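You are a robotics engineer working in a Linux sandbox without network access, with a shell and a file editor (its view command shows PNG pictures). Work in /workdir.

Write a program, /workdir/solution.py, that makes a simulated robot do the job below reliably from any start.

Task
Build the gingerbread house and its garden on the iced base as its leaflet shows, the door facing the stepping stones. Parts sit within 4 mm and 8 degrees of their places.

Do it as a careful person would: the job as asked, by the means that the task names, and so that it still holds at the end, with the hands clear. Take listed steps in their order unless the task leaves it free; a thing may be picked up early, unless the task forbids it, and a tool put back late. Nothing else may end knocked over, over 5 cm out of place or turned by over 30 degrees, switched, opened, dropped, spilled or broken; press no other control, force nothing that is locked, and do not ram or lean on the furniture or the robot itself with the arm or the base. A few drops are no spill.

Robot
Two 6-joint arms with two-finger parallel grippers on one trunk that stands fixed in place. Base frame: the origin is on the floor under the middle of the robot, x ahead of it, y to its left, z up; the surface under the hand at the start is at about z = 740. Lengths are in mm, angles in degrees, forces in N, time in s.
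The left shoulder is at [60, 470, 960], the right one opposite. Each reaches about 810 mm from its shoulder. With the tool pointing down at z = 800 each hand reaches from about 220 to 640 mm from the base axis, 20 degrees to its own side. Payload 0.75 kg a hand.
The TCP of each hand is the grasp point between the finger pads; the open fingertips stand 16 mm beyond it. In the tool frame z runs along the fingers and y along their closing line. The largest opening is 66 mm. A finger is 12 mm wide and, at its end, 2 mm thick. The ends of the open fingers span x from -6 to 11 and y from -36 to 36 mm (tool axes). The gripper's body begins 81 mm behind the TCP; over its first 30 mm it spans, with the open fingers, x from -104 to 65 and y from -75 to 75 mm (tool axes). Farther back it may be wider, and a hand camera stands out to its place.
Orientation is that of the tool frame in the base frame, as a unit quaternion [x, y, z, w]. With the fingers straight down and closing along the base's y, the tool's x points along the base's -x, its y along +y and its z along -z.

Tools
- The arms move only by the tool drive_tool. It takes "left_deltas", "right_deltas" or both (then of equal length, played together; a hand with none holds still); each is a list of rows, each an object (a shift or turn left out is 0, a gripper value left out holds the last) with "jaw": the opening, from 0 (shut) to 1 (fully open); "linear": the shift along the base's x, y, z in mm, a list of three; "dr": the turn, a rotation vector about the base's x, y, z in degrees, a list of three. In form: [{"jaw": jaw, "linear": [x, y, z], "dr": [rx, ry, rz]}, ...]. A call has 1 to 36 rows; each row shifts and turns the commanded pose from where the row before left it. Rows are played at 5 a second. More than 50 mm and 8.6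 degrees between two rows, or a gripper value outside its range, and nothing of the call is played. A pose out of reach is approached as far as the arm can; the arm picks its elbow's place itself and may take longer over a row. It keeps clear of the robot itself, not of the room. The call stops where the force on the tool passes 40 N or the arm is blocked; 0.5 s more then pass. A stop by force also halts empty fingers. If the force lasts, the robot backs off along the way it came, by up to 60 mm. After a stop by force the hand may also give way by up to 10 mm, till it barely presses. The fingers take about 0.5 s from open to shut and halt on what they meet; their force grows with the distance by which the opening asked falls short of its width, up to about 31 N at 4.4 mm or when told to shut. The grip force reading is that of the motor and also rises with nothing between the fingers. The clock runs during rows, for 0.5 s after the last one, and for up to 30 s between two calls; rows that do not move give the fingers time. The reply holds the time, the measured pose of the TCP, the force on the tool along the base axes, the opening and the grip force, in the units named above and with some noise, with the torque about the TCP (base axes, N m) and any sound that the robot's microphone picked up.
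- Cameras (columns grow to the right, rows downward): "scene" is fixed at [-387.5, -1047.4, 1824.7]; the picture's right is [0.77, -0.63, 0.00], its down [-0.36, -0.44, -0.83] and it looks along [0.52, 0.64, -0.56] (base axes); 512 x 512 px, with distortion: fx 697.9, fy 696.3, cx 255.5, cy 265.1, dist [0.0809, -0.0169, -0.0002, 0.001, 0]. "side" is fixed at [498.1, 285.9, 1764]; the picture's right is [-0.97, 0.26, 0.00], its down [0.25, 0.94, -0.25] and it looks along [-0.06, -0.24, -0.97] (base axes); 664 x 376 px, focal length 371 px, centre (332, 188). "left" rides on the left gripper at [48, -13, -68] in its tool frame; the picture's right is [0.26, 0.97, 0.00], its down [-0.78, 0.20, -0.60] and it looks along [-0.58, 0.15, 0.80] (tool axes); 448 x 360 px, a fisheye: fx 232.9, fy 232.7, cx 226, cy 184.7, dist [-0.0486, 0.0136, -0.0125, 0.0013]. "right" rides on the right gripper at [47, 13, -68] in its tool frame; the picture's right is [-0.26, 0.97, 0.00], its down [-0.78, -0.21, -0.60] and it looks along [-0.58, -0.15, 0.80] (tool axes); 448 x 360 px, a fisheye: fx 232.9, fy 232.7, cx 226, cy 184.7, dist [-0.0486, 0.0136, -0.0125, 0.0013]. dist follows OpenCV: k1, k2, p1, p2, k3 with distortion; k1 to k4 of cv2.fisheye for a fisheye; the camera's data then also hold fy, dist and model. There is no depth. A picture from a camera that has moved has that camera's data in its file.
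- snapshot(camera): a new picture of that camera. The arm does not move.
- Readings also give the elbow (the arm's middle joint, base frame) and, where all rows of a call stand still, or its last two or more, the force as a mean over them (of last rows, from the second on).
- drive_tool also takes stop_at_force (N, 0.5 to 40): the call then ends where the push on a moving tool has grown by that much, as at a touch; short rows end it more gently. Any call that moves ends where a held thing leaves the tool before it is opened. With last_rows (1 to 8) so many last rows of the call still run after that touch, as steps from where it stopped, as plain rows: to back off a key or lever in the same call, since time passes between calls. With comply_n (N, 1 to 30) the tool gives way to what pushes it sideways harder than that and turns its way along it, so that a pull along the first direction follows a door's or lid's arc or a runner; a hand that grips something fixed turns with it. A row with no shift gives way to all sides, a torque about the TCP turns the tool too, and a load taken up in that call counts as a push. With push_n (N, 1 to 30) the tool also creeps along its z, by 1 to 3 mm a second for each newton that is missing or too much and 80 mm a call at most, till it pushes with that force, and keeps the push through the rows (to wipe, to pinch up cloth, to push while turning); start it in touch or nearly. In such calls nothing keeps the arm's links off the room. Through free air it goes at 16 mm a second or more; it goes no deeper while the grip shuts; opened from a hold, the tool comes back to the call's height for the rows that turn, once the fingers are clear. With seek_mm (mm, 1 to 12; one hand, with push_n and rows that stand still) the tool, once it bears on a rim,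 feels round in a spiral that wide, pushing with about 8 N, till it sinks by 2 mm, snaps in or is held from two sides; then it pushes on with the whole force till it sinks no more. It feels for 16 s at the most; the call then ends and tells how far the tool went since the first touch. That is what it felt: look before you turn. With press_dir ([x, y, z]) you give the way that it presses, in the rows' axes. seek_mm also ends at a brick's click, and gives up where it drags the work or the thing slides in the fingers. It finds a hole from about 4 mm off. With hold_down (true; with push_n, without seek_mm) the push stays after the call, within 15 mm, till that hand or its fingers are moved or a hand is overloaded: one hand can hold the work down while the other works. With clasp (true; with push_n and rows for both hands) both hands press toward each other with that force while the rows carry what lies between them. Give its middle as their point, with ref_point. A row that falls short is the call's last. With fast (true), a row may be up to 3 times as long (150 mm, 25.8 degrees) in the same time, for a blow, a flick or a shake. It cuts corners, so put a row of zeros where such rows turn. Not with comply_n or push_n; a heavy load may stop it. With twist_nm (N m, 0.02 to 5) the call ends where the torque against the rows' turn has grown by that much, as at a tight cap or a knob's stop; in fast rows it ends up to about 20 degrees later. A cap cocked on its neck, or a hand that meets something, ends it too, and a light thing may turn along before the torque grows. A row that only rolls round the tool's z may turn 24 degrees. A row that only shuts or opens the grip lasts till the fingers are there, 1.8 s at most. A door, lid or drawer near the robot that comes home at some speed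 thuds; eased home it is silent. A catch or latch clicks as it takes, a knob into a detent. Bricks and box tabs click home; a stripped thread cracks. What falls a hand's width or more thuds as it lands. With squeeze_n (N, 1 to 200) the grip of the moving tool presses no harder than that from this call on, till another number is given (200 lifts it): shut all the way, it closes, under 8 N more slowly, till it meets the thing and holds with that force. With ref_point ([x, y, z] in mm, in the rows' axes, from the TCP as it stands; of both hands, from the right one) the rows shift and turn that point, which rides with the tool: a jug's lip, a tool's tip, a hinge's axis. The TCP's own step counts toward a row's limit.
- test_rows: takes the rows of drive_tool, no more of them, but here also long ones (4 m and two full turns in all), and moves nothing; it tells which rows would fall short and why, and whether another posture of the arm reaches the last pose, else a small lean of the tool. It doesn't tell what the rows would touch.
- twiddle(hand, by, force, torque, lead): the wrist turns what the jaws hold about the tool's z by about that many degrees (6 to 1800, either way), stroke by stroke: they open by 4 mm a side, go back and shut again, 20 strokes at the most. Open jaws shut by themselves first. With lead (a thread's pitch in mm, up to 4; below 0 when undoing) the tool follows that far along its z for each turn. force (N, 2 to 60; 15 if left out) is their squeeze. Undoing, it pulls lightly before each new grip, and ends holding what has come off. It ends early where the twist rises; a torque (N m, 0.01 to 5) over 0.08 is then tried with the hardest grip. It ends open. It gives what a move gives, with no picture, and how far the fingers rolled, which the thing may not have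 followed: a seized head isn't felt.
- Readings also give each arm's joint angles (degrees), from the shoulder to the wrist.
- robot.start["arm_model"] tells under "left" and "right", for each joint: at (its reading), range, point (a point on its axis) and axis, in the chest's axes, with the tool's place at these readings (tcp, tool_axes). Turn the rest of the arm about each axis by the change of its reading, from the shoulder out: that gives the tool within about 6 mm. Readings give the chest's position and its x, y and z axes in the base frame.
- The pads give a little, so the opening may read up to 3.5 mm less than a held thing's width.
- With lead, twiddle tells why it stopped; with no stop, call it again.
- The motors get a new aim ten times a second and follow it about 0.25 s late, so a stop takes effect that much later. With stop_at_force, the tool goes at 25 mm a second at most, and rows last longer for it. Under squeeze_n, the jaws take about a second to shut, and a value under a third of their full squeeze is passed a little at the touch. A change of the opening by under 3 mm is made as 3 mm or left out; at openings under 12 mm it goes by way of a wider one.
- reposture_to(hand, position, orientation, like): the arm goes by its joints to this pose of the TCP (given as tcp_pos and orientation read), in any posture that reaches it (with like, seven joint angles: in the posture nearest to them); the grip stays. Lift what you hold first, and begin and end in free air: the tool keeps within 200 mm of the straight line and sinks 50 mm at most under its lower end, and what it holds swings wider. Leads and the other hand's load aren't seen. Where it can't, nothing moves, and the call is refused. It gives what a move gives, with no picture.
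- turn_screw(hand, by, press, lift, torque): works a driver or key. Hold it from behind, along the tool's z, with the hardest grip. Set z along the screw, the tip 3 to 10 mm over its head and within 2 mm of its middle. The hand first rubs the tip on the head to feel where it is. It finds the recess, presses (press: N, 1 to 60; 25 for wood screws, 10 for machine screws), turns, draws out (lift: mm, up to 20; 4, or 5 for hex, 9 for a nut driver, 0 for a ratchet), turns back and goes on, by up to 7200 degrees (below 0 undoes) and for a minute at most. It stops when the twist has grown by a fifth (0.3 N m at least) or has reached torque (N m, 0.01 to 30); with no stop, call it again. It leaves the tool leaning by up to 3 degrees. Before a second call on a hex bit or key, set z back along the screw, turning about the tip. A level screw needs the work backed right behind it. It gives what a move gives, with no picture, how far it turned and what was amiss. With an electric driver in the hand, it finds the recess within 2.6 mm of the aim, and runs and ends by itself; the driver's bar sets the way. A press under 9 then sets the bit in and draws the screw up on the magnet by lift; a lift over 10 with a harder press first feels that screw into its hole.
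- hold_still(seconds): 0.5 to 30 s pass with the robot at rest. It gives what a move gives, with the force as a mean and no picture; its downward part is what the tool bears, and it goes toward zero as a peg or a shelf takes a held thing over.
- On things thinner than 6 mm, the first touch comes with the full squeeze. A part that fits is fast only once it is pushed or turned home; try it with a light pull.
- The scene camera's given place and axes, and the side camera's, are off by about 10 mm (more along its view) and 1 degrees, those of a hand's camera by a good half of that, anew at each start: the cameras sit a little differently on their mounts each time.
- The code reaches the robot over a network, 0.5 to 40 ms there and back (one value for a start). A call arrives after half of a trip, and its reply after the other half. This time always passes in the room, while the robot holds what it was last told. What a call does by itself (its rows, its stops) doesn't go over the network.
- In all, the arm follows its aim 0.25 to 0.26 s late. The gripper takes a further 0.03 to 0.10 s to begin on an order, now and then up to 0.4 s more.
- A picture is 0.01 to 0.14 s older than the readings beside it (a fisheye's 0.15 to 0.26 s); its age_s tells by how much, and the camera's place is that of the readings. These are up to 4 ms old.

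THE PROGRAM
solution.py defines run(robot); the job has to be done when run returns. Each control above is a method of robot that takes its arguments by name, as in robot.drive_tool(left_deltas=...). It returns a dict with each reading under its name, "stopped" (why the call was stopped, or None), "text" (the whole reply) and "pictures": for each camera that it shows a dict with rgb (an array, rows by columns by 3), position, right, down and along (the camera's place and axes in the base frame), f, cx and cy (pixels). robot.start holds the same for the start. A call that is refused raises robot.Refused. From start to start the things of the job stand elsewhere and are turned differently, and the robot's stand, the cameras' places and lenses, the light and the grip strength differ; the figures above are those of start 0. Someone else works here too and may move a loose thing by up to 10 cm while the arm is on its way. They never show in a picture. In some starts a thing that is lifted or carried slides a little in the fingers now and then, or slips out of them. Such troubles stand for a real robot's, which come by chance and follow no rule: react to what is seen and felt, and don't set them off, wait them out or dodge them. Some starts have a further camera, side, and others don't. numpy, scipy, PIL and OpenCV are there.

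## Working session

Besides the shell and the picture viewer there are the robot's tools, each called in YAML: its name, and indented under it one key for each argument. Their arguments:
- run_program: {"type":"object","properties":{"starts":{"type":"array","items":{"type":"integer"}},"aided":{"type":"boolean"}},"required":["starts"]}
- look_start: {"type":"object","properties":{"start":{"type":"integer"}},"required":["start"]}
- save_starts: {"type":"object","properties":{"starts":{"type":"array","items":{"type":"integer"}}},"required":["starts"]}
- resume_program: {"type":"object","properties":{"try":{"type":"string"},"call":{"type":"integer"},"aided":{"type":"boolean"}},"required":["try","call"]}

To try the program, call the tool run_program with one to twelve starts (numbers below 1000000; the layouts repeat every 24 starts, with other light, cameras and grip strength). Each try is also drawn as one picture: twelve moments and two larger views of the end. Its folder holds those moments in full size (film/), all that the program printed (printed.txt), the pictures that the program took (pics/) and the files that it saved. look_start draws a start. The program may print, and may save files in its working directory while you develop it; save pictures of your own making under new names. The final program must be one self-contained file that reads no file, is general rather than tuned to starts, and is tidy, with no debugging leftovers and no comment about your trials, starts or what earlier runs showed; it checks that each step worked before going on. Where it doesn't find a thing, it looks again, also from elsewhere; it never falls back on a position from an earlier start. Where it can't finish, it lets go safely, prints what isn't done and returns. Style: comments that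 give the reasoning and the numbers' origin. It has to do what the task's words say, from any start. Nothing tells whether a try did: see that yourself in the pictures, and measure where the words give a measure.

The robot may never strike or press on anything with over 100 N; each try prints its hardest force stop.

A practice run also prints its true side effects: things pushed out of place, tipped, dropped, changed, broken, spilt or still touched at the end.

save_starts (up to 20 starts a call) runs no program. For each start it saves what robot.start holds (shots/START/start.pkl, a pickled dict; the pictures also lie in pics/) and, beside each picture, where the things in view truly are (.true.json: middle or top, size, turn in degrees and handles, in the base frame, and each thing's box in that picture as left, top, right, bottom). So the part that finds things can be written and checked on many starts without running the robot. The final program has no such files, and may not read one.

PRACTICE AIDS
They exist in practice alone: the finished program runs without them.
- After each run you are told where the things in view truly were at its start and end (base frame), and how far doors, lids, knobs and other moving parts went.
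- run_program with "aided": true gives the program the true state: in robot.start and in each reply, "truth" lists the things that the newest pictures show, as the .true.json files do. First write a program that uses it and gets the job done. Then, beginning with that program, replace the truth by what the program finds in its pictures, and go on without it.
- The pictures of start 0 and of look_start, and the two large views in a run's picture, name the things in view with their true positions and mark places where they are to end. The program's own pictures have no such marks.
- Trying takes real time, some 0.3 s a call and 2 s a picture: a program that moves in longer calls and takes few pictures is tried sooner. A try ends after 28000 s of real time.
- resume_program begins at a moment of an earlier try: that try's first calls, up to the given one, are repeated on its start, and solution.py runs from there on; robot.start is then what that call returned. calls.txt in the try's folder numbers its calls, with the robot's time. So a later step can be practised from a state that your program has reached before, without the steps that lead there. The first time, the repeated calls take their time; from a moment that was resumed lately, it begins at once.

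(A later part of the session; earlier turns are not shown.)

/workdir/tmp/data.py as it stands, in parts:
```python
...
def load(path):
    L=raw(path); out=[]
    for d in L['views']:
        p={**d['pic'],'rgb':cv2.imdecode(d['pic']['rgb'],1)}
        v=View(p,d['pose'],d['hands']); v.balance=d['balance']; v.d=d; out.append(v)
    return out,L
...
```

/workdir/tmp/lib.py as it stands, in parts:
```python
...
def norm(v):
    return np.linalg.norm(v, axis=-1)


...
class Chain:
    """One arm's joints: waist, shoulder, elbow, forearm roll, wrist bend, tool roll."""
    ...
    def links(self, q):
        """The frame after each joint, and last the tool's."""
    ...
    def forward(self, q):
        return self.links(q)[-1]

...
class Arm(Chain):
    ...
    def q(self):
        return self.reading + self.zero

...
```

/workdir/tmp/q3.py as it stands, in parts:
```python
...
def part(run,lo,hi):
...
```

```bash
cd /workdir/tmp; sed -E 's/^\[ *[0-9]+ +([0-9]+) +([0-9]+)\]/\1 v\2/; s/ +/ /g; s/\[ /[/g; s/ \]/]/g; s/\.( |\])/\1/g' ../runs/039_start168/note.txt | grep -v -E "verify SEATED|aim|sight_base|follow|review" | awk '/pick.*stem/{c++} c>=1' | cut -c1-150 | head -50; echo; sed -E 's/^\[ *[0-9]+ +([0-9]+) +([0-9]+)\]/\1 v\2/; s/ +/ /g; s/\[ /[/g; s/ \]/]/g; s/\.( |\])/\1/g' ../runs/039_start169/note.txt | grep -E "stem|closed|pregrasp" | tail -34 | cut -c1-150
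```

```text
1331 v217 pick True stem [482 -325 785] right tilt 25 gap 17.1 slack 38
1348 v218 gauge v1 try0 m0.76 n55 [-0.4 0.1 0.5 -0.4 0.3 -0.2] 
1359 v220 gauge v2 try0 m0.75 n122 [0.7 0.2 -0.1 0 -1 -0.1] 
1359 v220 lower stem right tilt 23 slack 12
1366 v222 gauge v2 try0 m0.75 n101 [-0.8 0.5 0.5 1.3 4 0.6] AT [-0.1 0.1 9 3.7 1.2 0.2]
1370 v224 gauge v2 try0 m0.70 n103 [0.2 0.3 0.2 0.7 -0.4 0.2] AT [0 0.7 1.2 -0.3 -0.6 -0]
1392 v228 inspect lollipop [388 -203 775]m0.64 n136 [0 0 0 0.1 -0.2 -0]
1410 v229 pregrasp m0.28 n67 [-0.3 0.1 0.5 -2.6 5.3 1.7]
1422 v229 closed 20.3/23 force 5.4 [-0.5 0.6 1.5 -0 -0.1 -0]
1425 v230 gauge v1 try0 m0.90 n31 [0.4 -0.1 -0.4 0 -0 -0] sc [0.31] turn 4 
1425 v230 pick True lollipop [389 -203 799] right tilt 12 gap 20.3 slack 40
1441 v231 gauge v1 try0 m0.94 n31 [0.5 -0.5 -0.7 0 0 -0] sc [0.51] turn 2 
1451 v231 put_down [242 -218 751]
1463 v233 inspect lollipop [232 -234 748]m0.87 n161 [-2.9 3.5 -0.1 -1.3 0.4 -1.7]
1474 v234 pregrasp m0.88 n90 [0.8 1.1 -0 2 -0.6 0.4]
1486 v234 closed 30.4/23 force 0.0 [-7.4 4.7 -45.7 -0.7 -0.3 -0.1]
1486 v234 pick TROUBLE the lollipop was missed [('pick', 2340), ('close_on', 2309)]
1587 v251 confirm lollipop [231 -235 748] 0.7 True m1.00 n77 [0.1 1.1 0 1.7 -2.4 -0.3] 1
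1587 v251 take_stock missing []
1592 v252 inspect lollipop [231 -234 748]m1.00 n76 [0.4 -0 0 -0.5 0.8 -0.1]
1601 v253 pregrasp m0.90 n90 [0.9 1.5 -0 1.2 -0.7 0.1]
1615 v253 closed 29.7/23 force 0.0 [-5.7 1.3 -56.1 -0.3 -0.3 -0]
1615 v253 pick TROUBLE the lollipop was missed [('pick', 2340), ('close_on', 2309)]
1709 v268 confirm lollipop [232 -235 748] 0.86 True m1.00 n72 [-0.2 1 -0 4.6 -1 0.3] 1
1709 v268 take_stock missing []
1714 v269 inspect lollipop [231 -234 747]m1.00 n76 [-0.1 0.3 0 -3.8 -1 -0.5]
1722 v270 pregrasp m0.77 n92 [1 1.4 -0 0.4 0.1 0.3]
1735 v270 closed 29.7/23 force 0.0 [-6.7 1.5 -52.8 -0.6 -0.5 -0.3]
1735 v270 pick TROUBLE the lollipop was missed [('pick', 2340), ('close_on', 2309)]
1853 v287 confirm lollipop [231 -235 747] 0.76 True m1.00 n77 [0.1 0.8 0 1.3 -1.1 1.1] 1
1853 v287 take_stock missing []
1859 v288 inspect lollipop [231 -234 747]m1.00 n76 [-0.1 0.1 0 -0.7 2.7 -0.1]
1867 v289 pregrasp m0.97 n90 [1.6 1 -0 -0.3 -0.3 -0.3]
1878 v289 closed 29.7/23 force 0.0 [-14.2 -2.9 -44.1 0.1 -1.4 -0.1]
1878 v289 pick TROUBLE the lollipop was missed [('pick', 2340), ('close_on', 2309)]
1878 v289 Traceback (most recent call last):
 File "solution.py", line 3079, in run
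 try: b.work(); b.wind_up(); after(b); say('TODO',[k for k,_ in b.todo()])
 ~~~~~~^^
 File "solution.py", line 2931, in work
 if self.step():
 ~~~~~~~~~^^
 File "solution.py", line 2988, in <lambda>
 f=getattr(cls,name); setattr(cls,name,lambda s,*a,**k:g(f,s,*a,**k))
 ~^^^^^^^^^^^^
 File "solution.py", line 3068, in _
 if NOW['t']>LIMIT[0] or s.setbacks>MAXSET[0]: raise TimeoutError('time')
 ^^^^^^^^^^^^^^^^^^^^^^^^^^
TimeoutError: time


1279 v202 closed 4.5/6 force 29.0 [-1.1 0.5 -0.7 -0.2 -0 0.1]
1344 v216 pregrasp m0.57 n61 [-4.4 3.1 0.3 1.5 0.2 1.1]
1354 v216 closed 4.2/6 force 28.2 [0.2 0.2 0 -0.1 -0 0.1]
1413 v230 inspect stem [421 -167 748]m0.66 n173 [-0 0 -0 -0.4 0.1 0.1]
1422 v231 pregrasp m0.75 n106 [-0.8 0.9 -0.2 -0.4 -1.1 0.7]
1432 v231 closed 17.7/18 force 4.2 [-1 -0.2 0.4 -0.1 -0.1 -0.1]
1436 v232 pick True stem [420 -165 772] right tilt 3 gap 17.7 slack 32
1466 v234 inspect stem [261 -164 747]m0.89 n81 [0.5 -0.7 -1.7 0.1 -0 0.1]
1476 v235 pregrasp m0.83 n75 [1.8 -0.3 0.9 -0.6 -0 -0.5]
1486 v235 closed 44.4/18 force 0.1 [-6.1 3.1 -57 -0.3 0.3 -0.3]
1486 v235 pick TROUBLE the stem was missed [('pick', 2340), ('close_on', 2309)]
1594 v253 confirm stem [262 -170 760] 0.46 False m0.29 n145 [-0.1 0.2 -0.1 -1.6 0.7 -1] 2
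1600 v254 confirm stem [261 -164 748] 0.81 True m0.83 n81 [-1.2 -0.2 -0.9 0.9 -0.1 -0.1] 1
1605 v255 inspect stem [259 -166 746]m0.70 n81 [-0.2 -1.2 -1.3 1.2 0 -0.4]
1613 v256 pregrasp m0.83 n91 [1.7 3 0.2 -0.8 0 1.1]
1623 v256 closed 17.4/18 force 6.3 [0.9 0.6 -0.4 0 0.2 -0.2]
1626 v257 pick True stem [261 -163 772] right tilt 8 gap 17.4 slack 43
1650 v259 inspect stem [259 -164 748]m0.85 n88 [-0.5 -0.3 -0.7 -1.8 -0 -0.4]
1659 v260 pregrasp m0.82 n73 [1.9 -0.9 -0.1 0.8 -0 -0.3]
1665 v260 closed 43.2/18 force 0.1 [-5.9 -3.7 -49.8 0.7 1.5 -0.2]
1665 v260 pick TROUBLE the stem was missed [('pick', 2340), ('close_on', 2309)]
1800 v282 confirm stem [260 -171 761] 0.43 False m0.35 n133 [1 0 0.5 -0.3 0.9 1.4] 2
1812 v284 confirm stem [259 -165 748] 0.83 True m0.76 n182 [0.6 0.9 1.2 0.5 -0.1 -0.8] 2
1818 v285 inspect stem [259 -164 748]m0.82 n92 [-1 0.2 -1.1 -1.8 0 1.3]
1824 v286 pregrasp m0.85 n75 [2.7 -0.5 0 0.8 -0.1 -1.5]
1830 v286 closed 43.2/18 force 0.1 [0.4 -6.7 -66.7 0.4 1 -0.6]
1830 v286 pick TROUBLE the stem was missed [('pick', 2340), ('close_on', 2309)]
1942 v304 confirm stem [259 -170 758] 0.45 False m0.41 n137 [-0.2 0 0.4 0.3 -0.9 0.2] 2
1952 v306 confirm stem [186 -351 760] 0.3 False m0.23 n157 [-0.2 -0.1 -0.1 1 0.2 1.4] 2
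1965 v308 confirm stem [259 -165 748] 0.71 True m0.78 n176 [0.4 1 0.4 -0 -0 0.2] 2
1970 v309 inspect stem [259 -164 749]m0.92 n82 [0.1 0.1 -0 0.8 -0.1 0]
1976 v310 pregrasp m0.78 n75 [2.2 -0.2 -0.4 0.7 -0.1 -1]
1983 v310 closed 43.2/18 force 0.1 [-0.7 0.3 -44.5 0.2 1.2 0.1]
1983 v310 pick TROUBLE the stem was missed [('pick', 2340), ('close_on', 2309)]
```

```bash
cd /workdir/tmp; cat > r7.py <<'E'
import sys
from q3 import *
import glob
def moves(run):
    M=[]
    for f in sorted(glob.glob(f'/workdir/runs/{run}/log*.pkl')): M+=pickle.load(open(f,'rb'))['moves']
    return M
if __name__=='__main__':
  for run,idx in (('039_start168',(233,252,269,288)),('039_start169',(234,255,259,285,309))):
    M=moves(run)
    for i in idx:
        v=part(run,i,i+1)[0]; d=v.d; C=S.Chain(d['arm']); q=d['reading']+d['zero']; P=C.forward(q)
        j=min((k for k,m in enumerate(M) if m[0]==d['arm']),key=lambda k:norm(M[k][1]-q))
        print(run[-3:],i,d['arm'],'tcp',P[:3,3].round(),'z',P[:3,2].round(2),'x',P[:3,0].round(2),'q',q.round(),'elbow',C.links(q)[2][:3,3].round(),'wrist',C.links(q)[4][:3,3].round())
        for m in M[j:j+7]:
            if m[0]==d['arm']: print('     goal',C.forward(m[2])[:3,3].round(),'got',(C.forward(m[3])-C.forward(m[2]))[:3,3].round(0),'dq',(m[3]-m[2]).round(1))
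E
python3 r7.py | sed 's/  */ /g' | cut -c1-210
```

```text
168 233 left tcp [ 246. -173. 786.] z [-0.13 -0.73 -0.68] x [-0.46 -0.56 0.69] q [67. 57. 64. 57. 29. 82.] elbow [ 171. 209. 1074.] wrist [273. -28. 921.]
 goal [ 247. -177. 784.] got [1. 1. 0.] dq [-0.1 -0.1 0.3 0.2 -0.1 -0.4]
 goal [ 246. -185. 776.] got [-1. 1. 2.] dq [ 0.1 -0.5 0.6 -0.3 -0.1 0.2]
 goal [ 244. -193. 768.] got [-0. 0. -0.] dq [-0. 0.1 -0.3 -0.2 0.5 0.1]
 goal [ 243. -202. 758.] got [2. 8. 7.] dq [-0.5 -2.7 4. 1.7 -0.3 -2.4]
 goal [ 243. -202. 758.] got [2. 8. 7.] dq [-0.5 -2.7 4. 1.8 -0.4 -2.4]
 goal [ 243. -202. 758.] got [2. 8. 7.] dq [-0.5 -2.6 4. 1.8 -0.4 -2.4]
 goal [ 243. -202. 758.] got [2. 8. 7.] dq [-0.5 -2.6 3.9 1.7 -0.4 -2.4]
168 252 left tcp [ 247. -172. 787.] z [-0.11 -0.72 -0.68] x [-0.47 -0.57 0.68] q [67. 56. 64. 55. 28. 84.] elbow [ 170. 209. 1077.] wrist [270. -28. 924.]
 goal [ 246. -177. 784.] got [-1. 0. -1.] dq [ 0.1 -0. 0.2 0.2 -0.1 -0.5]
 goal [ 245. -185. 776.] got [ 1. 2. -2.] dq [-0.2 0. 0.2 0.1 0.4 -0.2]
 goal [ 244. -192. 768.] got [1. 3. 3.] dq [-0.2 -1.1 1.5 0.9 -0.2 -1.4]
 goal [ 244. -192. 768.] got [1. 4. 2.] dq [-0.2 -1. 1.5 0.4 -0.2 -0.7]
 goal [ 244. -192. 768.] got [1. 4. 2.] dq [-0.2 -1. 1.4 0.4 -0.1 -0.8]
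 goal [ 244. -192. 768.] got [1. 4. 2.] dq [-0.2 -0.9 1.4 0.5 -0.1 -0.9]
 goal [ 243. -202. 758.] got [ 2. 14. 12.] dq [-0.7 -4.4 6.7 3. -1. -4. ]
168 269 left tcp [ 245. -173. 787.] z [-0.11 -0.72 -0.69] x [-0.49 -0.57 0.67] q [68. 56. 64. 53. 28. 84.] elbow [ 168. 209. 1077.] wrist [266. -30. 924.]
 goal [ 246. -177. 784.] got [ 0. 2. -1.] dq [-0.1 -0.1 0.4 -0.1 0. 0.1]
 goal [ 245. -185. 776.] got [ 1. -0. -1.] dq [-0.1 0.3 -0.5 -0.6 0.4 0.7]
 goal [ 244. -192. 768.] got [-0. 2. 1.] dq [-0.1 -0.4 0.5 -0.2 0.5 -0. ]
 goal [ 244. -192. 768.] got [0. 1. 1.] dq [-0.1 -0.2 0.1 -0.1 0.4 -0.1]
 goal [ 243. -202. 758.] got [ 2. 10. 11.] dq [-0.6 -3.6 5.3 2.7 -0.6 -3.5]
 goal [ 243. -202. 758.] got [ 2. 10. 11.] dq [-0.6 -3.6 5.3 2.7 -0.6 -3.5]
 goal [ 243. -202. 758.] got [ 2. 10. 11.] dq [-0.6 -3.6 5.2 2.7 -0.7 -3.5]
168 288 left tcp [ 246. -176. 794.] z [-0.14 -0.7 -0.7 ] x [ 0.32 -0.7 0.64] q [ 67. 57. 61. 50. 32. 136.] elbow [ 171. 208. 1073.] wrist [274. -36. 933.]
 goal [ 246. -177. 784.] got [ 3. 2. -1.] dq [-0.2 0.1 -0.2 -0.9 0.3 0.7]
 goal [ 246. -177. 784.] got [ 1. -0. -1.] dq [ 0. 0.1 -0. 0.1 -0.3 -0.4]
 goal [ 245. -185. 776.] got [ 0. 1. -1.] dq [-0. -0.1 0.2 -0.5 0.1 0.4]
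 goal [ 243. -193. 768.] got [3. 7. 8.] dq [-0.5 -2.6 3.9 1.7 -0.9 -2.5]
 goal [ 243. -193. 768.] got [3. 8. 8.] dq [-0.5 -2.6 3.9 1.7 -0.9 -2.5]
 goal [ 243. -193. 768.] got [3. 8. 8.] dq [-0.5 -2.6 3.9 1.7 -1. -2.5]
 goal [ 243. -193. 768.] got [3. 8. 7.] dq [-0.5 -2.6 3.9 1.7 -0.9 -2.5]
169 234 left tcp [ 259. -124. 796.] z [ 0. -0.76 -0.65] x [ 0. 0.65 -0.76] q [ 66. 47. 84. 83. 18. -99.] elbow [ 166. 234. 1123.] wrist [259. 27. 926.]
 goal [ 263. -128. 781.] got [2. 0. 6.] dq [-0.1 -0.8 -0.1 -3.5 0. 3.9]
 goal [ 263. -128. 781.] got [2. 0. 6.] dq [-0.1 -0.8 -0.1 -3.5 0. 4. ]
 goal [ 263. -128. 781.] got [2. 0. 6.] dq [-0.1 -0.8 -0.1 -3.5 -0.1 4. ]
 goal [ 263. -128. 781.] got [2. 0. 6.] dq [-0.1 -0.8 -0.1 -3.5 -0.1 4. ]
 goal [ 262. -136. 774.] got [ 2. 8. 13.] dq [-0.5 -2.9 2.6 -1.8 0.2 1.9]
 goal [ 262. -136. 774.] got [ 2. 8. 13.] dq [-0.5 -2.8 2.6 -1.7 0.3 1.9]
 goal [ 262. -136. 774.] got [ 2. 8. 13.] dq [-0.5 -2.8 2.6 -1.7 0.2 1.9]
169 255 right tcp [ 259. -158. 799.] z [-0. -0.13 -0.99] x [-0.01 -0.99 0.13] q [ 60. 25. 110. -5. 52. -27.] elbow [ 151. -316. 1208.] wrist [ 259. -132. 997.]
 goal [ 261. -156. 794.] got [ 0. -1. -1.] dq [-0. 0. 0.1 -0.1 -0. -0. ]
 goal [ 261. -157. 784.] got [-0. -1. -1.] dq [ 0.1 0.2 0. -0.2 -0. 0.4]
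 goal [ 261. -159. 773.] got [-1. 0. -0.] dq [ 0. 0. 0.1 0.2 -0.1 -0.1]
 goal [ 261. -161. 759.] got [-1. -1. 0.] dq [ 0.1 -0.1 0.2 -0.1 0.1 0. ]
 goal [ 261. -162. 783.] got [ 0. -0. -1.] dq [-0. 0. 0.1 -0. -0.2 0. ]
 goal [ 260. -162. 785.] got [-1. -1. -1.] dq [ 0. 0.2 0.1 0. -0.1 -0. ]
 goal [ 260. -162. 764.] got [ 0. -1. -1.] dq [-0. 0.1 0. -0.1 0.1 -0.1]
169 259 left tcp [ 259. -121. 803.] z [-0.01 -0.78 -0.63] x [ 0. 0.63 -0.78] q [ 65. 45. 86. 89. 20. -105.] elbow [ 167. 238. 1128.] wrist [261. 34. 929.]
 goal [ 262. -128. 781.] got [-2. 2. 19.] dq [ 0.1 -2.9 1.2 -6. 0.3 6.4]
 goal [ 262. -128. 781.] got [-2. 2. 19.] dq [ 0.1 -2.9 1.1 -6. 0.2 6.4]
 goal [ 262. -128. 781.] got [-2. 2. 19.] dq [ 0.1 -2.8 1.1 -6. 0.3 6.4]
 goal [ 262. -128. 781.] got [-2. 2. 19.] dq [ 0.1 -2.8 1. -6. 0.3 6.4]
 goal [ 262. -123. 785.] got [-4. 2. 10.] dq [ 0.2 -1.7 0.2 -9. 0.3 9.4]
 goal [ 300. 300. 1000.] got [-2. 4. 13.] dq [-0.6 -0.5 -2. 0.3 3.5 0.1]
 goal [516. 32. 940.] got [-1. 0. -4.] dq [ 0. 0.3 0.1 -0.1 0.1 0.1]
169 285 left tcp [ 257. -112. 804.] z [ 0.01 -0.78 -0.63] x [-0.01 0.63 -0.78] q [ 65. 44. 89. 95. 18. -110.] elbow [ 164. 242. 1135.] wrist [255. 43. 930.]
 goal [ 262. -127. 781.] got [-6. 17. 20.] dq [-0.2 -5.1 5.5 -1.3 0.2 1.8]
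 goal [ 262. -127. 781.] got [-6. 17. 20.] dq [-0.2 -5.1 5.5 -1.3 0.2 1.8]
 goal [ 262. -127. 781.] got [-6. 17. 20.] dq [-0.2 -5.1 5.5 -1.4 0.3 1.8]
 goal [ 262. -127. 781.] got [-6. 16. 20.] dq [-0.2 -5.1 5.4 -1.4 0.3 1.8]
 goal [ 262. -123. 785.] got [-6. 19. 15.] dq [-0.3 -4.9 5.8 -0.9 0.3 1. ]
 goal [ 300. 300. 1000.] got [0. 0. 2.] dq [-0. -0.3 -0. -0.1 -0.1 0. ]
169 309 left tcp [ 258. -122. 802.] z [ 0. -0.77 -0.64] x [ 0. 0.64 -0.77] q [ 66. 45. 86. 88. 18. -104.] elbow [ 165. 237. 1128.] wrist [257. 32. 930.]
 goal [ 261. -127. 782.] got [-0. 1. 11.] dq [-0.1 -1.5 0.1 -6.5 0.3 6.6]
 goal [ 261. -127. 782.] got [-0. 1. 11.] dq [-0.1 -1.5 0.1 -5.8 0.4 5.9]
 goal [ 261. -127. 782.] got [-0. 0. 11.] dq [-0. -1.5 0.1 -5.7 0.3 5.9]
 goal [ 261. -127. 782.] got [-0. 0. 11.] dq [-0. -1.5 0.1 -5.7 0.3 5.9]
 goal [ 261. -123. 786.] got [0. 1. 2.] dq [-0.1 -0.5 -0.3 -6. 0.1 5.8]
```

```bash
cd /workdir; ls; wc -l src/*; cat src/k_plan.py
```

```text
build.py
note.txt
pics
runs
shots
solution.py
src
src_v1
src_v10
src_v2
src_v3
src_v4
src_v5
src_v6
src_v7
src_v8
src_v9
start0
tmp
   130 src/a_maths.py
    72 src/b_kin.py
   208 src/c_shapes.py
   161 src/d_edges.py
   386 src/e_vision.py
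   176 src/f_arm.py
   215 src/g_bench.py
    58 src/h_calibrate.py
   321 src/i_survey.py
    97 src/j_grasps.py
   446 src/k_plan.py
   392 src/l_handle.py
   305 src/m_build.py
  2967 total


# ---------------------------------------------------------------------------------------------
# Planning: which hand takes a part and how, and where the holders must stand for that
# ---------------------------------------------------------------------------------------------
# Costs are in rough units of risk; an endless cost means that it cannot be done.

BACK = 42.0   # the hand comes and goes along its fingers from this far
HAND_OVER, RELAY = 6.0, 9.0
# The heights over its seat at which a part can catch on something: the rim of a slot or hole,
# the walls' top and the ends of the two notches, the footed tree's tips and the end of its slit,
# the stem's pin. A roof and the candy stick are just laid on.
GATES = {kind: [SLOT_DEPTH] for kind in RESTS}
GATES.update({'window gable': [51, 27.7, 23], 'door gable': [51, 27.7, 23],
              'pointed tree': [58, 29], 'stem': [HOLE_DEPTH], 'lollipop': [HOLE_DEPTH, 10],
              'cap': [8], 'roof': [], 'candy stick': []})
ENTRY = {kind: max(gates, default=5) for kind, gates in GATES.items()}
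FOOT = {'wall': 54, 'footed tree': 15, 'fence': 25}   # half the length that goes into a slot
# What rests on a part of each kind.
BEARS = {'wall': ('window gable', 'door gable'), 'window gable': ('roof',), 'door gable': ('roof',),
         'roof': ('candy stick',), 'footed tree': ('pointed tree',), 'stem': ('cap',)}


def entry_tilt(kind):
    """The tilt that lifts one end of a plate's foot 8 mm over the other; 0 if it has no foot."""
    return np.degrees(np.arcsin(4 / FOOT.get(kind, np.inf)))


def strain(arm, tools, rise=25.0, flattest=65.0, back=BACK):
    """The cost of working at tool poses, by how near the joints come to their limits."""
    costs = np.full(tools.shape[:-2], np.inf)
    steep = angle_between(tools[..., :3, 2], -Z) < flattest   # or the wrist would touch the table
    tools = tools[steep]
    slack = np.min([arm.slack(poses) for poses in
                    (tools, tools @ shift(z=-back), raised(tools, rise))], axis=0)
    # Within a few degrees of a limit, a joint's order cannot lead it by its sag and friction.
    near = 7 * np.exp(-np.abs(slack) / 12) + 6 * np.exp(-np.abs(slack) / 3)
    costs[steep] = np.where(slack > 0, near + 2 + 2 * tools[:, 2, 2], np.inf)
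    return costs


def crowding(tools, widths, things, clearance=gap_to, least=0.3):
    """The cost of working at tool poses, by how near the slightly opened hand comes to things.

    Fingertips may all but touch what a part lies on. Farther back the hand is less well known
    and swings wider, so it keeps up to 8 mm more, also on its way in and out.
    """
    body = np.vstack([BODY + [0, 0, -back, 8] for back in (0, 25, 50)])
    fingers = hand_balls(widths + 7)[..., :-len(BODY), :]
    fingers[..., 3] += np.clip(0.14 * (TIP_Z - 12 - fingers[..., 2]), 0, 7)
    balls = np.concatenate([carried(tools, fingers), carried(tools, body)], -2)
    gaps = clearance(balls, things) if len(tools) else np.zeros(0)
    return np.where(gaps > least, 4 * np.exp(-gaps / 2.5), np.inf)


def laying_costs(kind):
    """For each grasp: nothing if the part can be laid on the table with it, else a high cost."""
    def unable(rest):
        tools = GRASPS[kind].around(rest)
        lowest = carried(tools, hand_balls(GRASPS[kind].widths[:, None] + 7)) @ [0, 0, 1, -1]
        return ~((tools[..., 2, 2] < -0.62) & (lowest.min(-1) > -0.5)).any(1)

    costs = 30.0 * unable(RESTS[kind][0])
    costs += unseen(kind, inverse(GRASPS[kind].tools), 0.25).clip(0, 8)
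    # A stem may have to be stood up before it can be taken from above, as a narrow seat needs.
    return costs + 12 * unable(RESTS[kind][-1]) * (kind == 'stem')


LAYING = {kind: laying_costs(kind) for kind in RESTS}


def best_pass(held, width, grasps, costs, able=True):
    """The cheapest grasp for the other hand that keeps clear of a hand at `held` on the part."""
    tools = grasps.around(shift())
    able = able & (angle_between(tools[..., :3, 2], held[:3, 2]) > 55)
    costs = np.where(able, costs[:, None], np.inf)
    giver = carried(held, hand_balls(width + 16))
    giver[-len(BODY):, 3] += 8
    order = np.argsort(costs, axis=None)[:min(np.isfinite(costs).sum(), 600)]
    for batch in np.array_split(order, len(order) // 40 + 1) if len(order) else []:
        rows, columns = np.unravel_index(batch, costs.shape)
        takers = carried(tools[rows, columns], hand_balls(grasps.widths[rows] + 16))
        gaps = ball_gaps(takers, giver)
        total = np.where(gaps > 3.5, costs[rows, columns] + 4 * np.exp(-gaps / 5), np.inf)
        for best in np.argsort(total)[:np.isfinite(total).sum()]:
            tool = tools[rows[best], columns[best]]
            backed = np.array([takers[best] - BACK * tool[:, 2], takers[best] + BACK * held[:, 2]])
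            if ball_gaps(backed, giver).min() > 14:   # the gap opens as either hand backs off
                return total[best], tool, grasps.widths[rows[best]]
    return np.inf, None, None


def relayed(grasps, costs):
    """For a sample of the good grasps: the cost of passing a part on to a hand with these costs."""
    totals = np.full(len(costs), np.inf)
    for row in np.random.default_rng(0).permutation(np.flatnonzero(grasps.costs < 3))[:150]:
        totals[row] = grasps.costs[row] + best_pass(grasps.tools[row], grasps.widths[row], grasps,
                                                    costs)[0]
    return totals


def swept(holder, step):
    """Points on a holder's rim all along a shift."""
    x, y = SOLIDS[holder.kind][0].size[:2]
    rim = along(np.array([(x, -y), (x, y), (-x, y), (-x, -y), (x, -y)]), 12)[0]
    rim = np.vstack([rim, np.transpose(grid((-x, x), (-y, y)))])
    rim = apply(holder.pose, np.insert(rim, 2, 3, axis=1))
    return rim + np.linspace(0, 1, int(norm(step) / 12) + 2)[:, None, None] * step


class Planner(Surveyor):
    def __init__(self, robot):
        super().__init__(robot)
        self.seatings = self.ways_to_seat()

    @staticmethod
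    def ways_to_seat():
        """For each part of the leaflet: the grasps, in the base's frame, that are free by then."""
        built, seatings = [Thing('base', shift())], []
        for kind, seat in PARTS:
            grasps = GRASPS[kind]
            tools = grasps.around(seat)
            rows, columns = np.nonzero(tools[..., 2, 2] < -0.55)
            costs = crowding(tools[rows, columns], grasps.widths[rows], built) + grasps.costs[rows]
            costs += unseen(kind, inverse(grasps.tools[rows]), 0.25)
            keep = np.flatnonzero(costs < costs.min() + 4)
            keep = np.random.default_rng(0).permutation(keep)[:220]   # a sample tells enough
            seatings.append((rows[keep], tools[rows, columns][keep], costs[keep]))
            built.append(Thing(kind, seat))
        return seatings

    def built(self):
        """The parts that are built in, in the leaflet's order."""
        return sorted((thing for thing in self.things if thing.seat is not None),
                      key=lambda thing: [kind for kind, _ in PARTS].index(thing.kind))

    def empty(self, seat):
        return all(norm((seat - thing.seat)[:3, 3]) > 1 for thing in self.built())

    def todo(self):
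        return [(kind, seat) for kind, seat in PARTS if self.empty(seat)]

    def loose(self, kind):
        return [thing for thing in self.standing() if thing.kind == kind and thing.seat is None]

    def effort(self, arm, tools, widths, but, rise=25.0, held=False):
        """The cost for an arm to work at tool poses among all standing things but one.

        A part that is held already may have slid, and is allowed more than a plan is: if the
        fingertips land first, it drops the last 2 mm.
        """
        costs = strain(arm, tools, rise, *((73.0, BACK / 2) if held else (64.0, BACK)))
        able = np.isfinite(costs)
        if able.any():
            forearms = carried(arm.links(arm.solve(tools[able]))[2], FOREARM_BALLS)
            costs[able] += np.where(self.clearance(forearms, self.standing(but)) > 10, 0, np.inf)
            costs[able] += crowding(tools[able], np.broadcast_to(widths, able.shape)[able],
                                    self.standing(but), self.clearance, -2.0 if held else 0.3)
        return costs

    def offers(self, arm, kind, pose, but=None, rise=25.0, extra=0.0):
        """The costs, by grasp and symmetry, for an arm to hold a part at a pose."""
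        grasps = GRASPS[kind]
        costs = np.outer(grasps.costs + extra, np.ones(len(SYMMETRY[kind])))
        rows = np.isfinite(costs[:, 0])
        costs[rows] += self.effort(arm, grasps.around(pose)[rows], grasps.widths[rows, None], but,
                                   rise)
        return costs

    def seat_costs(self, kind, seat):
        """For each arm, the cost of seating a part with each grasp, and of tilting it for that."""
        pose, extra = self.base.pose @ seat, unseen(kind, inverse(GRASPS[kind].tools), 0.25)
        costs = {}
        for arm in self.arms:
            offers = self.offers(arm, kind, pose, None, ENTRY[kind] + 25, extra)
            if kind in FOOT:
                able = np.where(np.isfinite(offers).any(1), -GRASPS[kind].costs, np.inf)
                tilted = raised(pose, 9) @ turn(1, entry_tilt(kind) * np.array([-1, 1]))
                offers += 0.5 * np.min([self.offers(arm, kind, each, None, 16, able).clip(0, 12)
                                        for each in tilted], axis=0)
            costs[arm] = offers.min(1)
        return costs

    def plan_pick(self, things, seat_costs):
        """The cheapest way to get one of these parts on its way: (thing, arm, grasp, width)."""
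        best = (np.inf, None)
        for thing, arm in itertools.product(things, self.arms):
            grasps, costs = GRASPS[thing.kind], self.offers(arm, thing.kind, thing.pose, thing)
            tools = grasps.around(shift())[np.arange(len(costs)), costs.argmin(1)]
            costs, passed = costs.min(1), seat_costs[self.other(arm)]
            least = min(each.min() for each in seat_costs.values())
            totals = costs + np.minimum(seat_costs[arm], least + 25 + LAYING[thing.kind])
            for row in np.argsort(costs)[:160] if thing.kind in PLATES else []:
                if costs[row] + HAND_OVER + passed.min() >= min(totals.min(), best[0]):
                    break
                totals[row] = min(totals[row], costs[row] + HAND_OVER
                                  + best_pass(tools[row], grasps.widths[row], grasps, passed)[0])
            totals += self.whim(len(totals))
            row = totals.argmin()
            if totals[row] < best[0]:
                best = totals[row], (thing, arm, tools[row], grasps.widths[row])
        return best[1]

    def plan_seating(self, arm, pose):
        """The cost of putting the load down at a pose, and the like pose that suits its hold."""
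        poses = pose @ SYMMETRY[arm.load.kind]
        tools = poses @ inverse(arm.hold)
        costs = self.effort(arm, tools, arm.width, None, ENTRY[arm.load.kind] + 15, True)
        if norm(pose[:3, 3] - arm.load.pose[:3, 3]) < 80:   # so near, it had best not turn much
            costs += angle_between(poses[:, :3, :2].sum(-1), arm.load.pose[:3, :2].sum(-1)) / 10
        return costs.min(), poses[costs.argmin()]

    def plan_entry(self, arm, pose):
        """The poses by which the load goes down into its seat: for each stage a list of them.

        A slot leaves 0.6 mm of play to each side, no more than the arm scatters. So a plate goes
        in with one corner first, which needs a true aim only across the slot. It then slides up
        to the slot's end and is set level, guided by the slot.
        """
        if arm.load.kind in FALL:   # if it or a finger bore on the roofs, it would prise them apart
            poses = shift(z=span(-0.5, 3, 0.5)) @ pose
            room = gap_to(carried(poses @ inverse(arm.hold), hand_balls(arm.gap)), self.standing())
            return [[poses[np.argmax(room >= min(1.5, room[-1]))]]]
        if arm.load.kind == 'roof':   # if let go too high, its eave would hop over the hooks
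            return [[pose @ shift(0.8, 0, -2.8)]]
        foot = FOOT.get(arm.load.kind)
        stages = [[raised(pose, gate - 4)] for gate in GATES[arm.load.kind]]
        if foot:
            shares = np.array([0, 0.5, -0.5, 1, -1])
            corners, tilts = np.sign(shares) * foot, turn(1, shares * entry_tilt(arm.load.kind))
            inside, at_end = (stages[0][0] @ shift(corners + shares * gap) @ tilts @ shift(-corners)
                              for gap in (-2.5, 2))
            costs = self.effort(arm, inside @ inverse(arm.hold), arm.width, None, 16, True)
            best = np.argmin(costs - 6 * np.abs(shares))
            stages = [[inside[best]], [at_end[best], stages[0][0] @ shift(2 * shares[best])]]
        return stages + [[raised(pose, -2)]]

    def plan_pass(self, arm, seat_costs, taker_only=False):
        """The other hand's grasp on the load: one that leads to its seat in the fewest passes."""
        grasps, held, taker = GRASPS[arm.load.kind], inverse(arm.hold), self.other(arm)
        able = True
        if taker_only:   # the load stays where it is
            tools = grasps.around(arm.load.pose) @ shift(z=[0, -BACK - 15])[:, None, None]
            able = (taker.slack(tools) > 0).all(0)
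            taking = taker.balls(taker.solve(tools[:, able]), 22)
            able[able] = (self.room_to_meet(arm.balls(), taking) > -10).all(0)
        for passes, last in enumerate((taker, arm, taker)):
            costs = seat_costs[last]
            for _ in range(passes):
                costs = relayed(grasps, costs)
            _, tool, width = best_pass(held, arm.width, grasps, costs, able)
            if tool is not None:
                return tool, width
        costs = grasps.costs + self.whim(len(costs))   # any other hold may open up a way
        _, tool, width = best_pass(held, arm.width, grasps, costs, able)
        if tool is None:
            raise Trouble(f'the {arm.load.kind} cannot be passed on')
        return tool, width

    def room_to_meet(self, giving, taking):
        """What a taker has to spare from the room, and either forearm from the other arm."""
        forearm = slice(-len(FOREARM_BALLS), None)
        return np.min([self.clearance(taking, self.standing()) - self.ROOMY - 5,
                       ball_gaps(taking[..., forearm, :], giving) - self.ALOOF,
                       ball_gaps(taking, giving[forearm]) - self.ALOOF], axis=0)

    def plan_meeting(self, arm, grasp, width):
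        """Where a hand holds its load out for the other's grasp: low, and not over the house."""
        taker = self.other(arm)
        x, y, z, bearing, tilt, roll = grid((270, 350, 430, 510), span(-180, 180, 90), (880, 940),
                                            span(15, 105, 30), (30, 50, 70, 90), span(0, 330, 30))
        gives = shift(x, y, z) @ aim(arm.sign * bearing, tilt, roll)
        takes = gives @ arm.hold @ grasp
        slack = np.min([each.slack(poses @ shift(z=-back)) for back in (0, BACK + 15)
                        for each, poses in ((arm, gives), (taker, takes))], axis=0)
        costs = 7 * np.exp(-slack / 12) + (z - 880) / 60
        costs += 3 * (self.base.distance(np.c_[x, y, 0 * z + TABLE + 9], 30) < 30)
        costs += np.abs(arm.solve(gives) - arm.q).max(1) / 90 + self.whim(len(gives))
        for i in np.argsort(np.where(slack > 3, costs, np.inf))[:min((slack > 3).sum(), 400)]:
            backs = shift(z=[0, -BACK - 15, -BACK - 40])
            giving = arm.balls(arm.solve(gives[i] @ backs), OPEN)
            taking = taker.balls(taker.solve(takes[i] @ backs), OPEN)
            if (self.clearance(giving, self.standing()).min() > self.ROOMY + 5
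                    and self.room_to_meet(giving[0], taking).min() > 0):
                return gives[i]
        raise Trouble('the hands have nowhere to meet')

    def free_places(self, thing, arm, takers=(), lane=None):
        """Costs and poses at which a part can lie, off the lane in which a holder is to be drawn.

        Those come first that are handy for this arm and for one that is to take it up again.
        """
        things = self.standing(thing)
        rests = [moved(rest, -apply(rest, thing.middle) * [1, 1, 0]) for rest in RESTS[thing.kind]]
        x, y = grid(span(210, 700, 25), span(self.right_end + 30, self.left_end - 30, 25))
        spots = np.c_[x, y, 0 * x + TABLE + 8]
        spots = spots[np.all([other.distance(spots) > 35 for other in things], axis=0)]
        far = np.min([norm(spots - each.shoulder) for each in takers or [arm]], axis=0)
        order = np.abs(np.maximum(far, norm(spots - arm.shoulder)) - 520) + 30 * self.whim(len(far))
        for spot, rest in itertools.product(spots[np.argsort(order)], rests):
            poses = flat(*spot[:2], span(0, 340, 20)) @ rest
            balls = carried(poses, PART_BALLS[thing.kind])
            x, y = balls[..., 0], balls[..., 1]
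            inside = ((x > 205) & (y > self.right_end + 30) & (y < self.left_end - 20)).all(1)
            for pose in poses[inside & (gap_to(balls, things) > 24)]:
                if lane is None or Thing(thing.kind, pose).distance(lane, 30).min() > 26:
                    # Close by the robot, the arm has to shun its trunk.
                    yield 30 * (rest is not rests[0]) + max(280 - spot[0], 0) / 20, pose

    def plan_put_down(self, arm, seat_costs=None, lane=None):
        """A free place for the load. If costs are given, it is one from where the load can be taken
        to its seat, or failing that, from where it can be laid down anew.
        """
        kind, aims = arm.load.kind, [{}]
        if seat_costs:
            aims = [{each: costs for each, costs in seat_costs.items() if np.isfinite(costs).any()},
                    dict.fromkeys(self.arms, LAYING[kind])]
        # If the load has slid far into the hand, it has to fall the last bit.
        for fall, takers in itertools.product((0, 5, 12, 25, 45), aims):
            offers, places = [], self.free_places(arm.load, arm, takers, lane)
            for extra, pose in itertools.islice(places, 1500):
                cost, pose = self.plan_seating(arm, raised(pose, fall))
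                pose = raised(pose, -fall)
                if np.isfinite(cost) and takers:
                    cost += min(self.offers(each, kind, pose, extra=costs).min()
                                for each, costs in takers.items())
                offers += [(cost + extra, pose)] * bool(np.isfinite(cost))
                if len(offers) > 60:
                    break
            if offers:
                return min(offers, key=lambda offer: offer[0])[1]
        raise Trouble(f'no free place for the {kind}')

    def clearing_costs(self, thing, lane):
        """For each arm, the cost of getting a part out of a lane with each grasp."""
        costs = {}
        for arm in self.arms:
            places = itertools.islice(self.free_places(thing, arm, lane=lane), 0, 120, 4)
            able = any(np.isfinite(self.offers(arm, thing.kind, pose, thing)).any()
                       for _, pose in places)
            costs[arm] = LAYING[thing.kind] + 20 * (not able)
        return costs

    def rack_places(self, kind):
        """Poses in the rack's slots that are free for a plate."""
        room = 90 - SOLIDS[kind][0].size[0]
        poses = self.rack.pose @ flat(*grid(RACK_SLOTS, (-room, 0, room)), 90, RACK_FLOOR)
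        return poses[gap_to(carried(poses, PART_BALLS[kind]), self.riders(self.rack)) > 5]

    def riders(self, holder):
        """The things that stand in or lie on a holder."""
        return [thing for thing in self.standing(holder) if thing.kind in RESTS
                and holder.distance(np.r_[thing.centre[:2], TABLE + 9][None], 1)[0] <= 0
                and thing.centre[2] > TABLE + 18]

    def neighbours(self, holder):
        """What else stands or lies on the bare table."""
        riders = [self.riders(thing) for thing in self.things if thing.kind in HOLDERS]
        return self.standing(holder, *sum(riders, []))

    def in_the_way(self, holder, step, others):
        """The things that a holder would come too near on a shift."""
        rim, hits = swept(holder, step), []
        for thing in others:
            gaps = thing.distance(np.vstack([rim, rim + 11 * Z]), 30).min(1)
            if gaps.min() < min(22.0 if thing.kind in RESTS else 14.0, gaps[0] - 1.5):
                hits.append(thing)
        return hits

    def plan_site(self, holder, costs_at, keep_off=()):
        """The best shift for a holder. Loose parts in its way count against it."""
        x, y = grid(span(-300, 60, 20), span(-160, 160, 20))
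        steps = np.c_[x, y, 0 * x]
        others = self.neighbours(holder) + list(keep_off)
        near, right, _ = swept(holder, 0 * Z)[0].min(0)
        # It stays clear of the robot's platform, of the table's end and of the work on the left.
        steps = steps[(x >= min(205 - near, 0)) & (y >= min(self.right_end - right, 0))
                      & (y <= max(self.left_end - 110 - holder.centre[1], 0))]
        hits = [self.in_the_way(holder, step, others) if norm(step) else [] for step in steps]
        able = [i for i, hit in enumerate(hits) if all(thing.kind in RESTS for thing in hit)]
        costs = costs_at(shift(*steps[able].T) @ holder.pose) + [
            RELAY * len(hits[i]) + norm(steps[i]) / 40 + 5 * (norm(steps[i]) > 0) for i in able]
        return steps[able[costs.argmin()]]

    def rack_costs(self):
        """Gives the cost, for poses of the rack, of taking its plates out. Any miss costs 100."""
        ways = []
        for thing in self.riders(self.rack):
            costs = np.repeat(GRASPS[thing.kind].costs, len(SYMMETRY[thing.kind]))
            tools = GRASPS[thing.kind].around(thing.pose).reshape(-1, 4, 4)
            widths = np.repeat(GRASPS[thing.kind].widths, len(SYMMETRY[thing.kind]))
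            steep = tools[:, 2, 2] < -0.6
            costs = costs[steep] + crowding(tools[steep], widths[steep], [self.rack])
            ways.append(inverse(self.rack.pose) @ tools[steep][costs < costs.min() + 1.5])
        return lambda poses: sum((strain(self.arms[0], poses[:, None] @ tools).min(1).clip(0, 100)
                                  for tools in ways), np.zeros(len(poses)))

    def base_costs(self):
        """Gives the cost, for poses of the base, of building the rest. Any miss costs 100."""
        jobs, left = [], {kind: itertools.cycle(self.loose(kind) or [None]) for kind in RESTS}
        for (kind, seat), seating in zip(PARTS, self.seatings):
            if self.empty(seat):
                thing = next(left[kind])
                picks = [strain(arm, GRASPS[kind].around(thing.pose)).min(1) if thing else
                         np.zeros(len(GRASPS[kind].costs)) for arm in self.arms]
                detour = min(np.min(picks), 7) + (HAND_OVER if kind in PLATES else RELAY + 6)
                jobs.append((ENTRY[kind] + 25, seating, np.minimum(picks, detour)))

        def costs_at(poses):
            total = np.zeros(len(poses))
            for thing in [thing for thing in self.things if thing.cramped]:   # give it room
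                beside = self.base.pose @ inverse(poses) @ thing.pose
                total += 4 * (30 - gap_to(carried(beside, PART_BALLS[thing.kind]), [self.base]))
            for rise, (rows, tools, costs), picks in jobs:
                tools = poses[:, None] @ tools
                room = self.clearance(carried(tools, BODY[[0, 6, 9, 12]]), []) > 8
                total += np.min([np.where(room, strain(arm, tools, rise) + costs + pick[rows], 100)
                                 for arm, pick in zip(self.arms, picks)], axis=(0, 2)).clip(0, 100)
            return total
        return costs_at

    def plan_drag(self, holder, step):
        """The arm, and the pose in a free slot, with which to drag a holder by a step."""
        slots = SLOTS if holder is self.base else [(x, 0, 8.2, 186) for x in RACK_SLOTS]
        top = SOLIDS[holder.kind][-1].half[-1, 1]
        tools = []
        for x, y, length, width in slots:
            reach = max(length, width) / 2 - 13
            place, tilt, roll = grid(np.linspace(-reach, reach, int(reach / 5) + 1),
                                     span(-45, 45, 15), (0, 180))
            tools.append(flat(x, y, 90 * (width > length), top) @ shift(place) @ aim(0, tilt, roll))
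        tools = holder.pose @ np.vstack(tools)
        # Pulled off its middle, a holder swings round; pushed from behind, it swerves.
        way = unit(step)
        lever = (tools[:, :3, 3] - holder.centre) @ np.transpose([way, np.cross(Z, way)])
        costs = np.abs(lever[:, 1]) / 6 + np.maximum(-lever[:, 0], 0) / 12
        tools, others = tools @ fingertips(), self.standing(holder)
        costs += crowding(raised(tools, -3), np.zeros(len(tools)), others, self.clearance)
        costs += crowding(moved(tools, step), np.zeros(len(tools)),
                          self.standing(holder, *self.riders(holder)), self.clearance)
        costs = np.array([costs + strain(arm, tools) + strain(arm, moved(tools, step + 25 * way))
                          + self.whim(len(tools)) for arm in self.arms])
        if not np.isfinite(costs.min()):
            raise Trouble(f'no slot of the {holder.kind} is in reach')
        side, best = np.unravel_index(costs.argmin(), costs.shape)
        return self.arms[side], tools[best]
```

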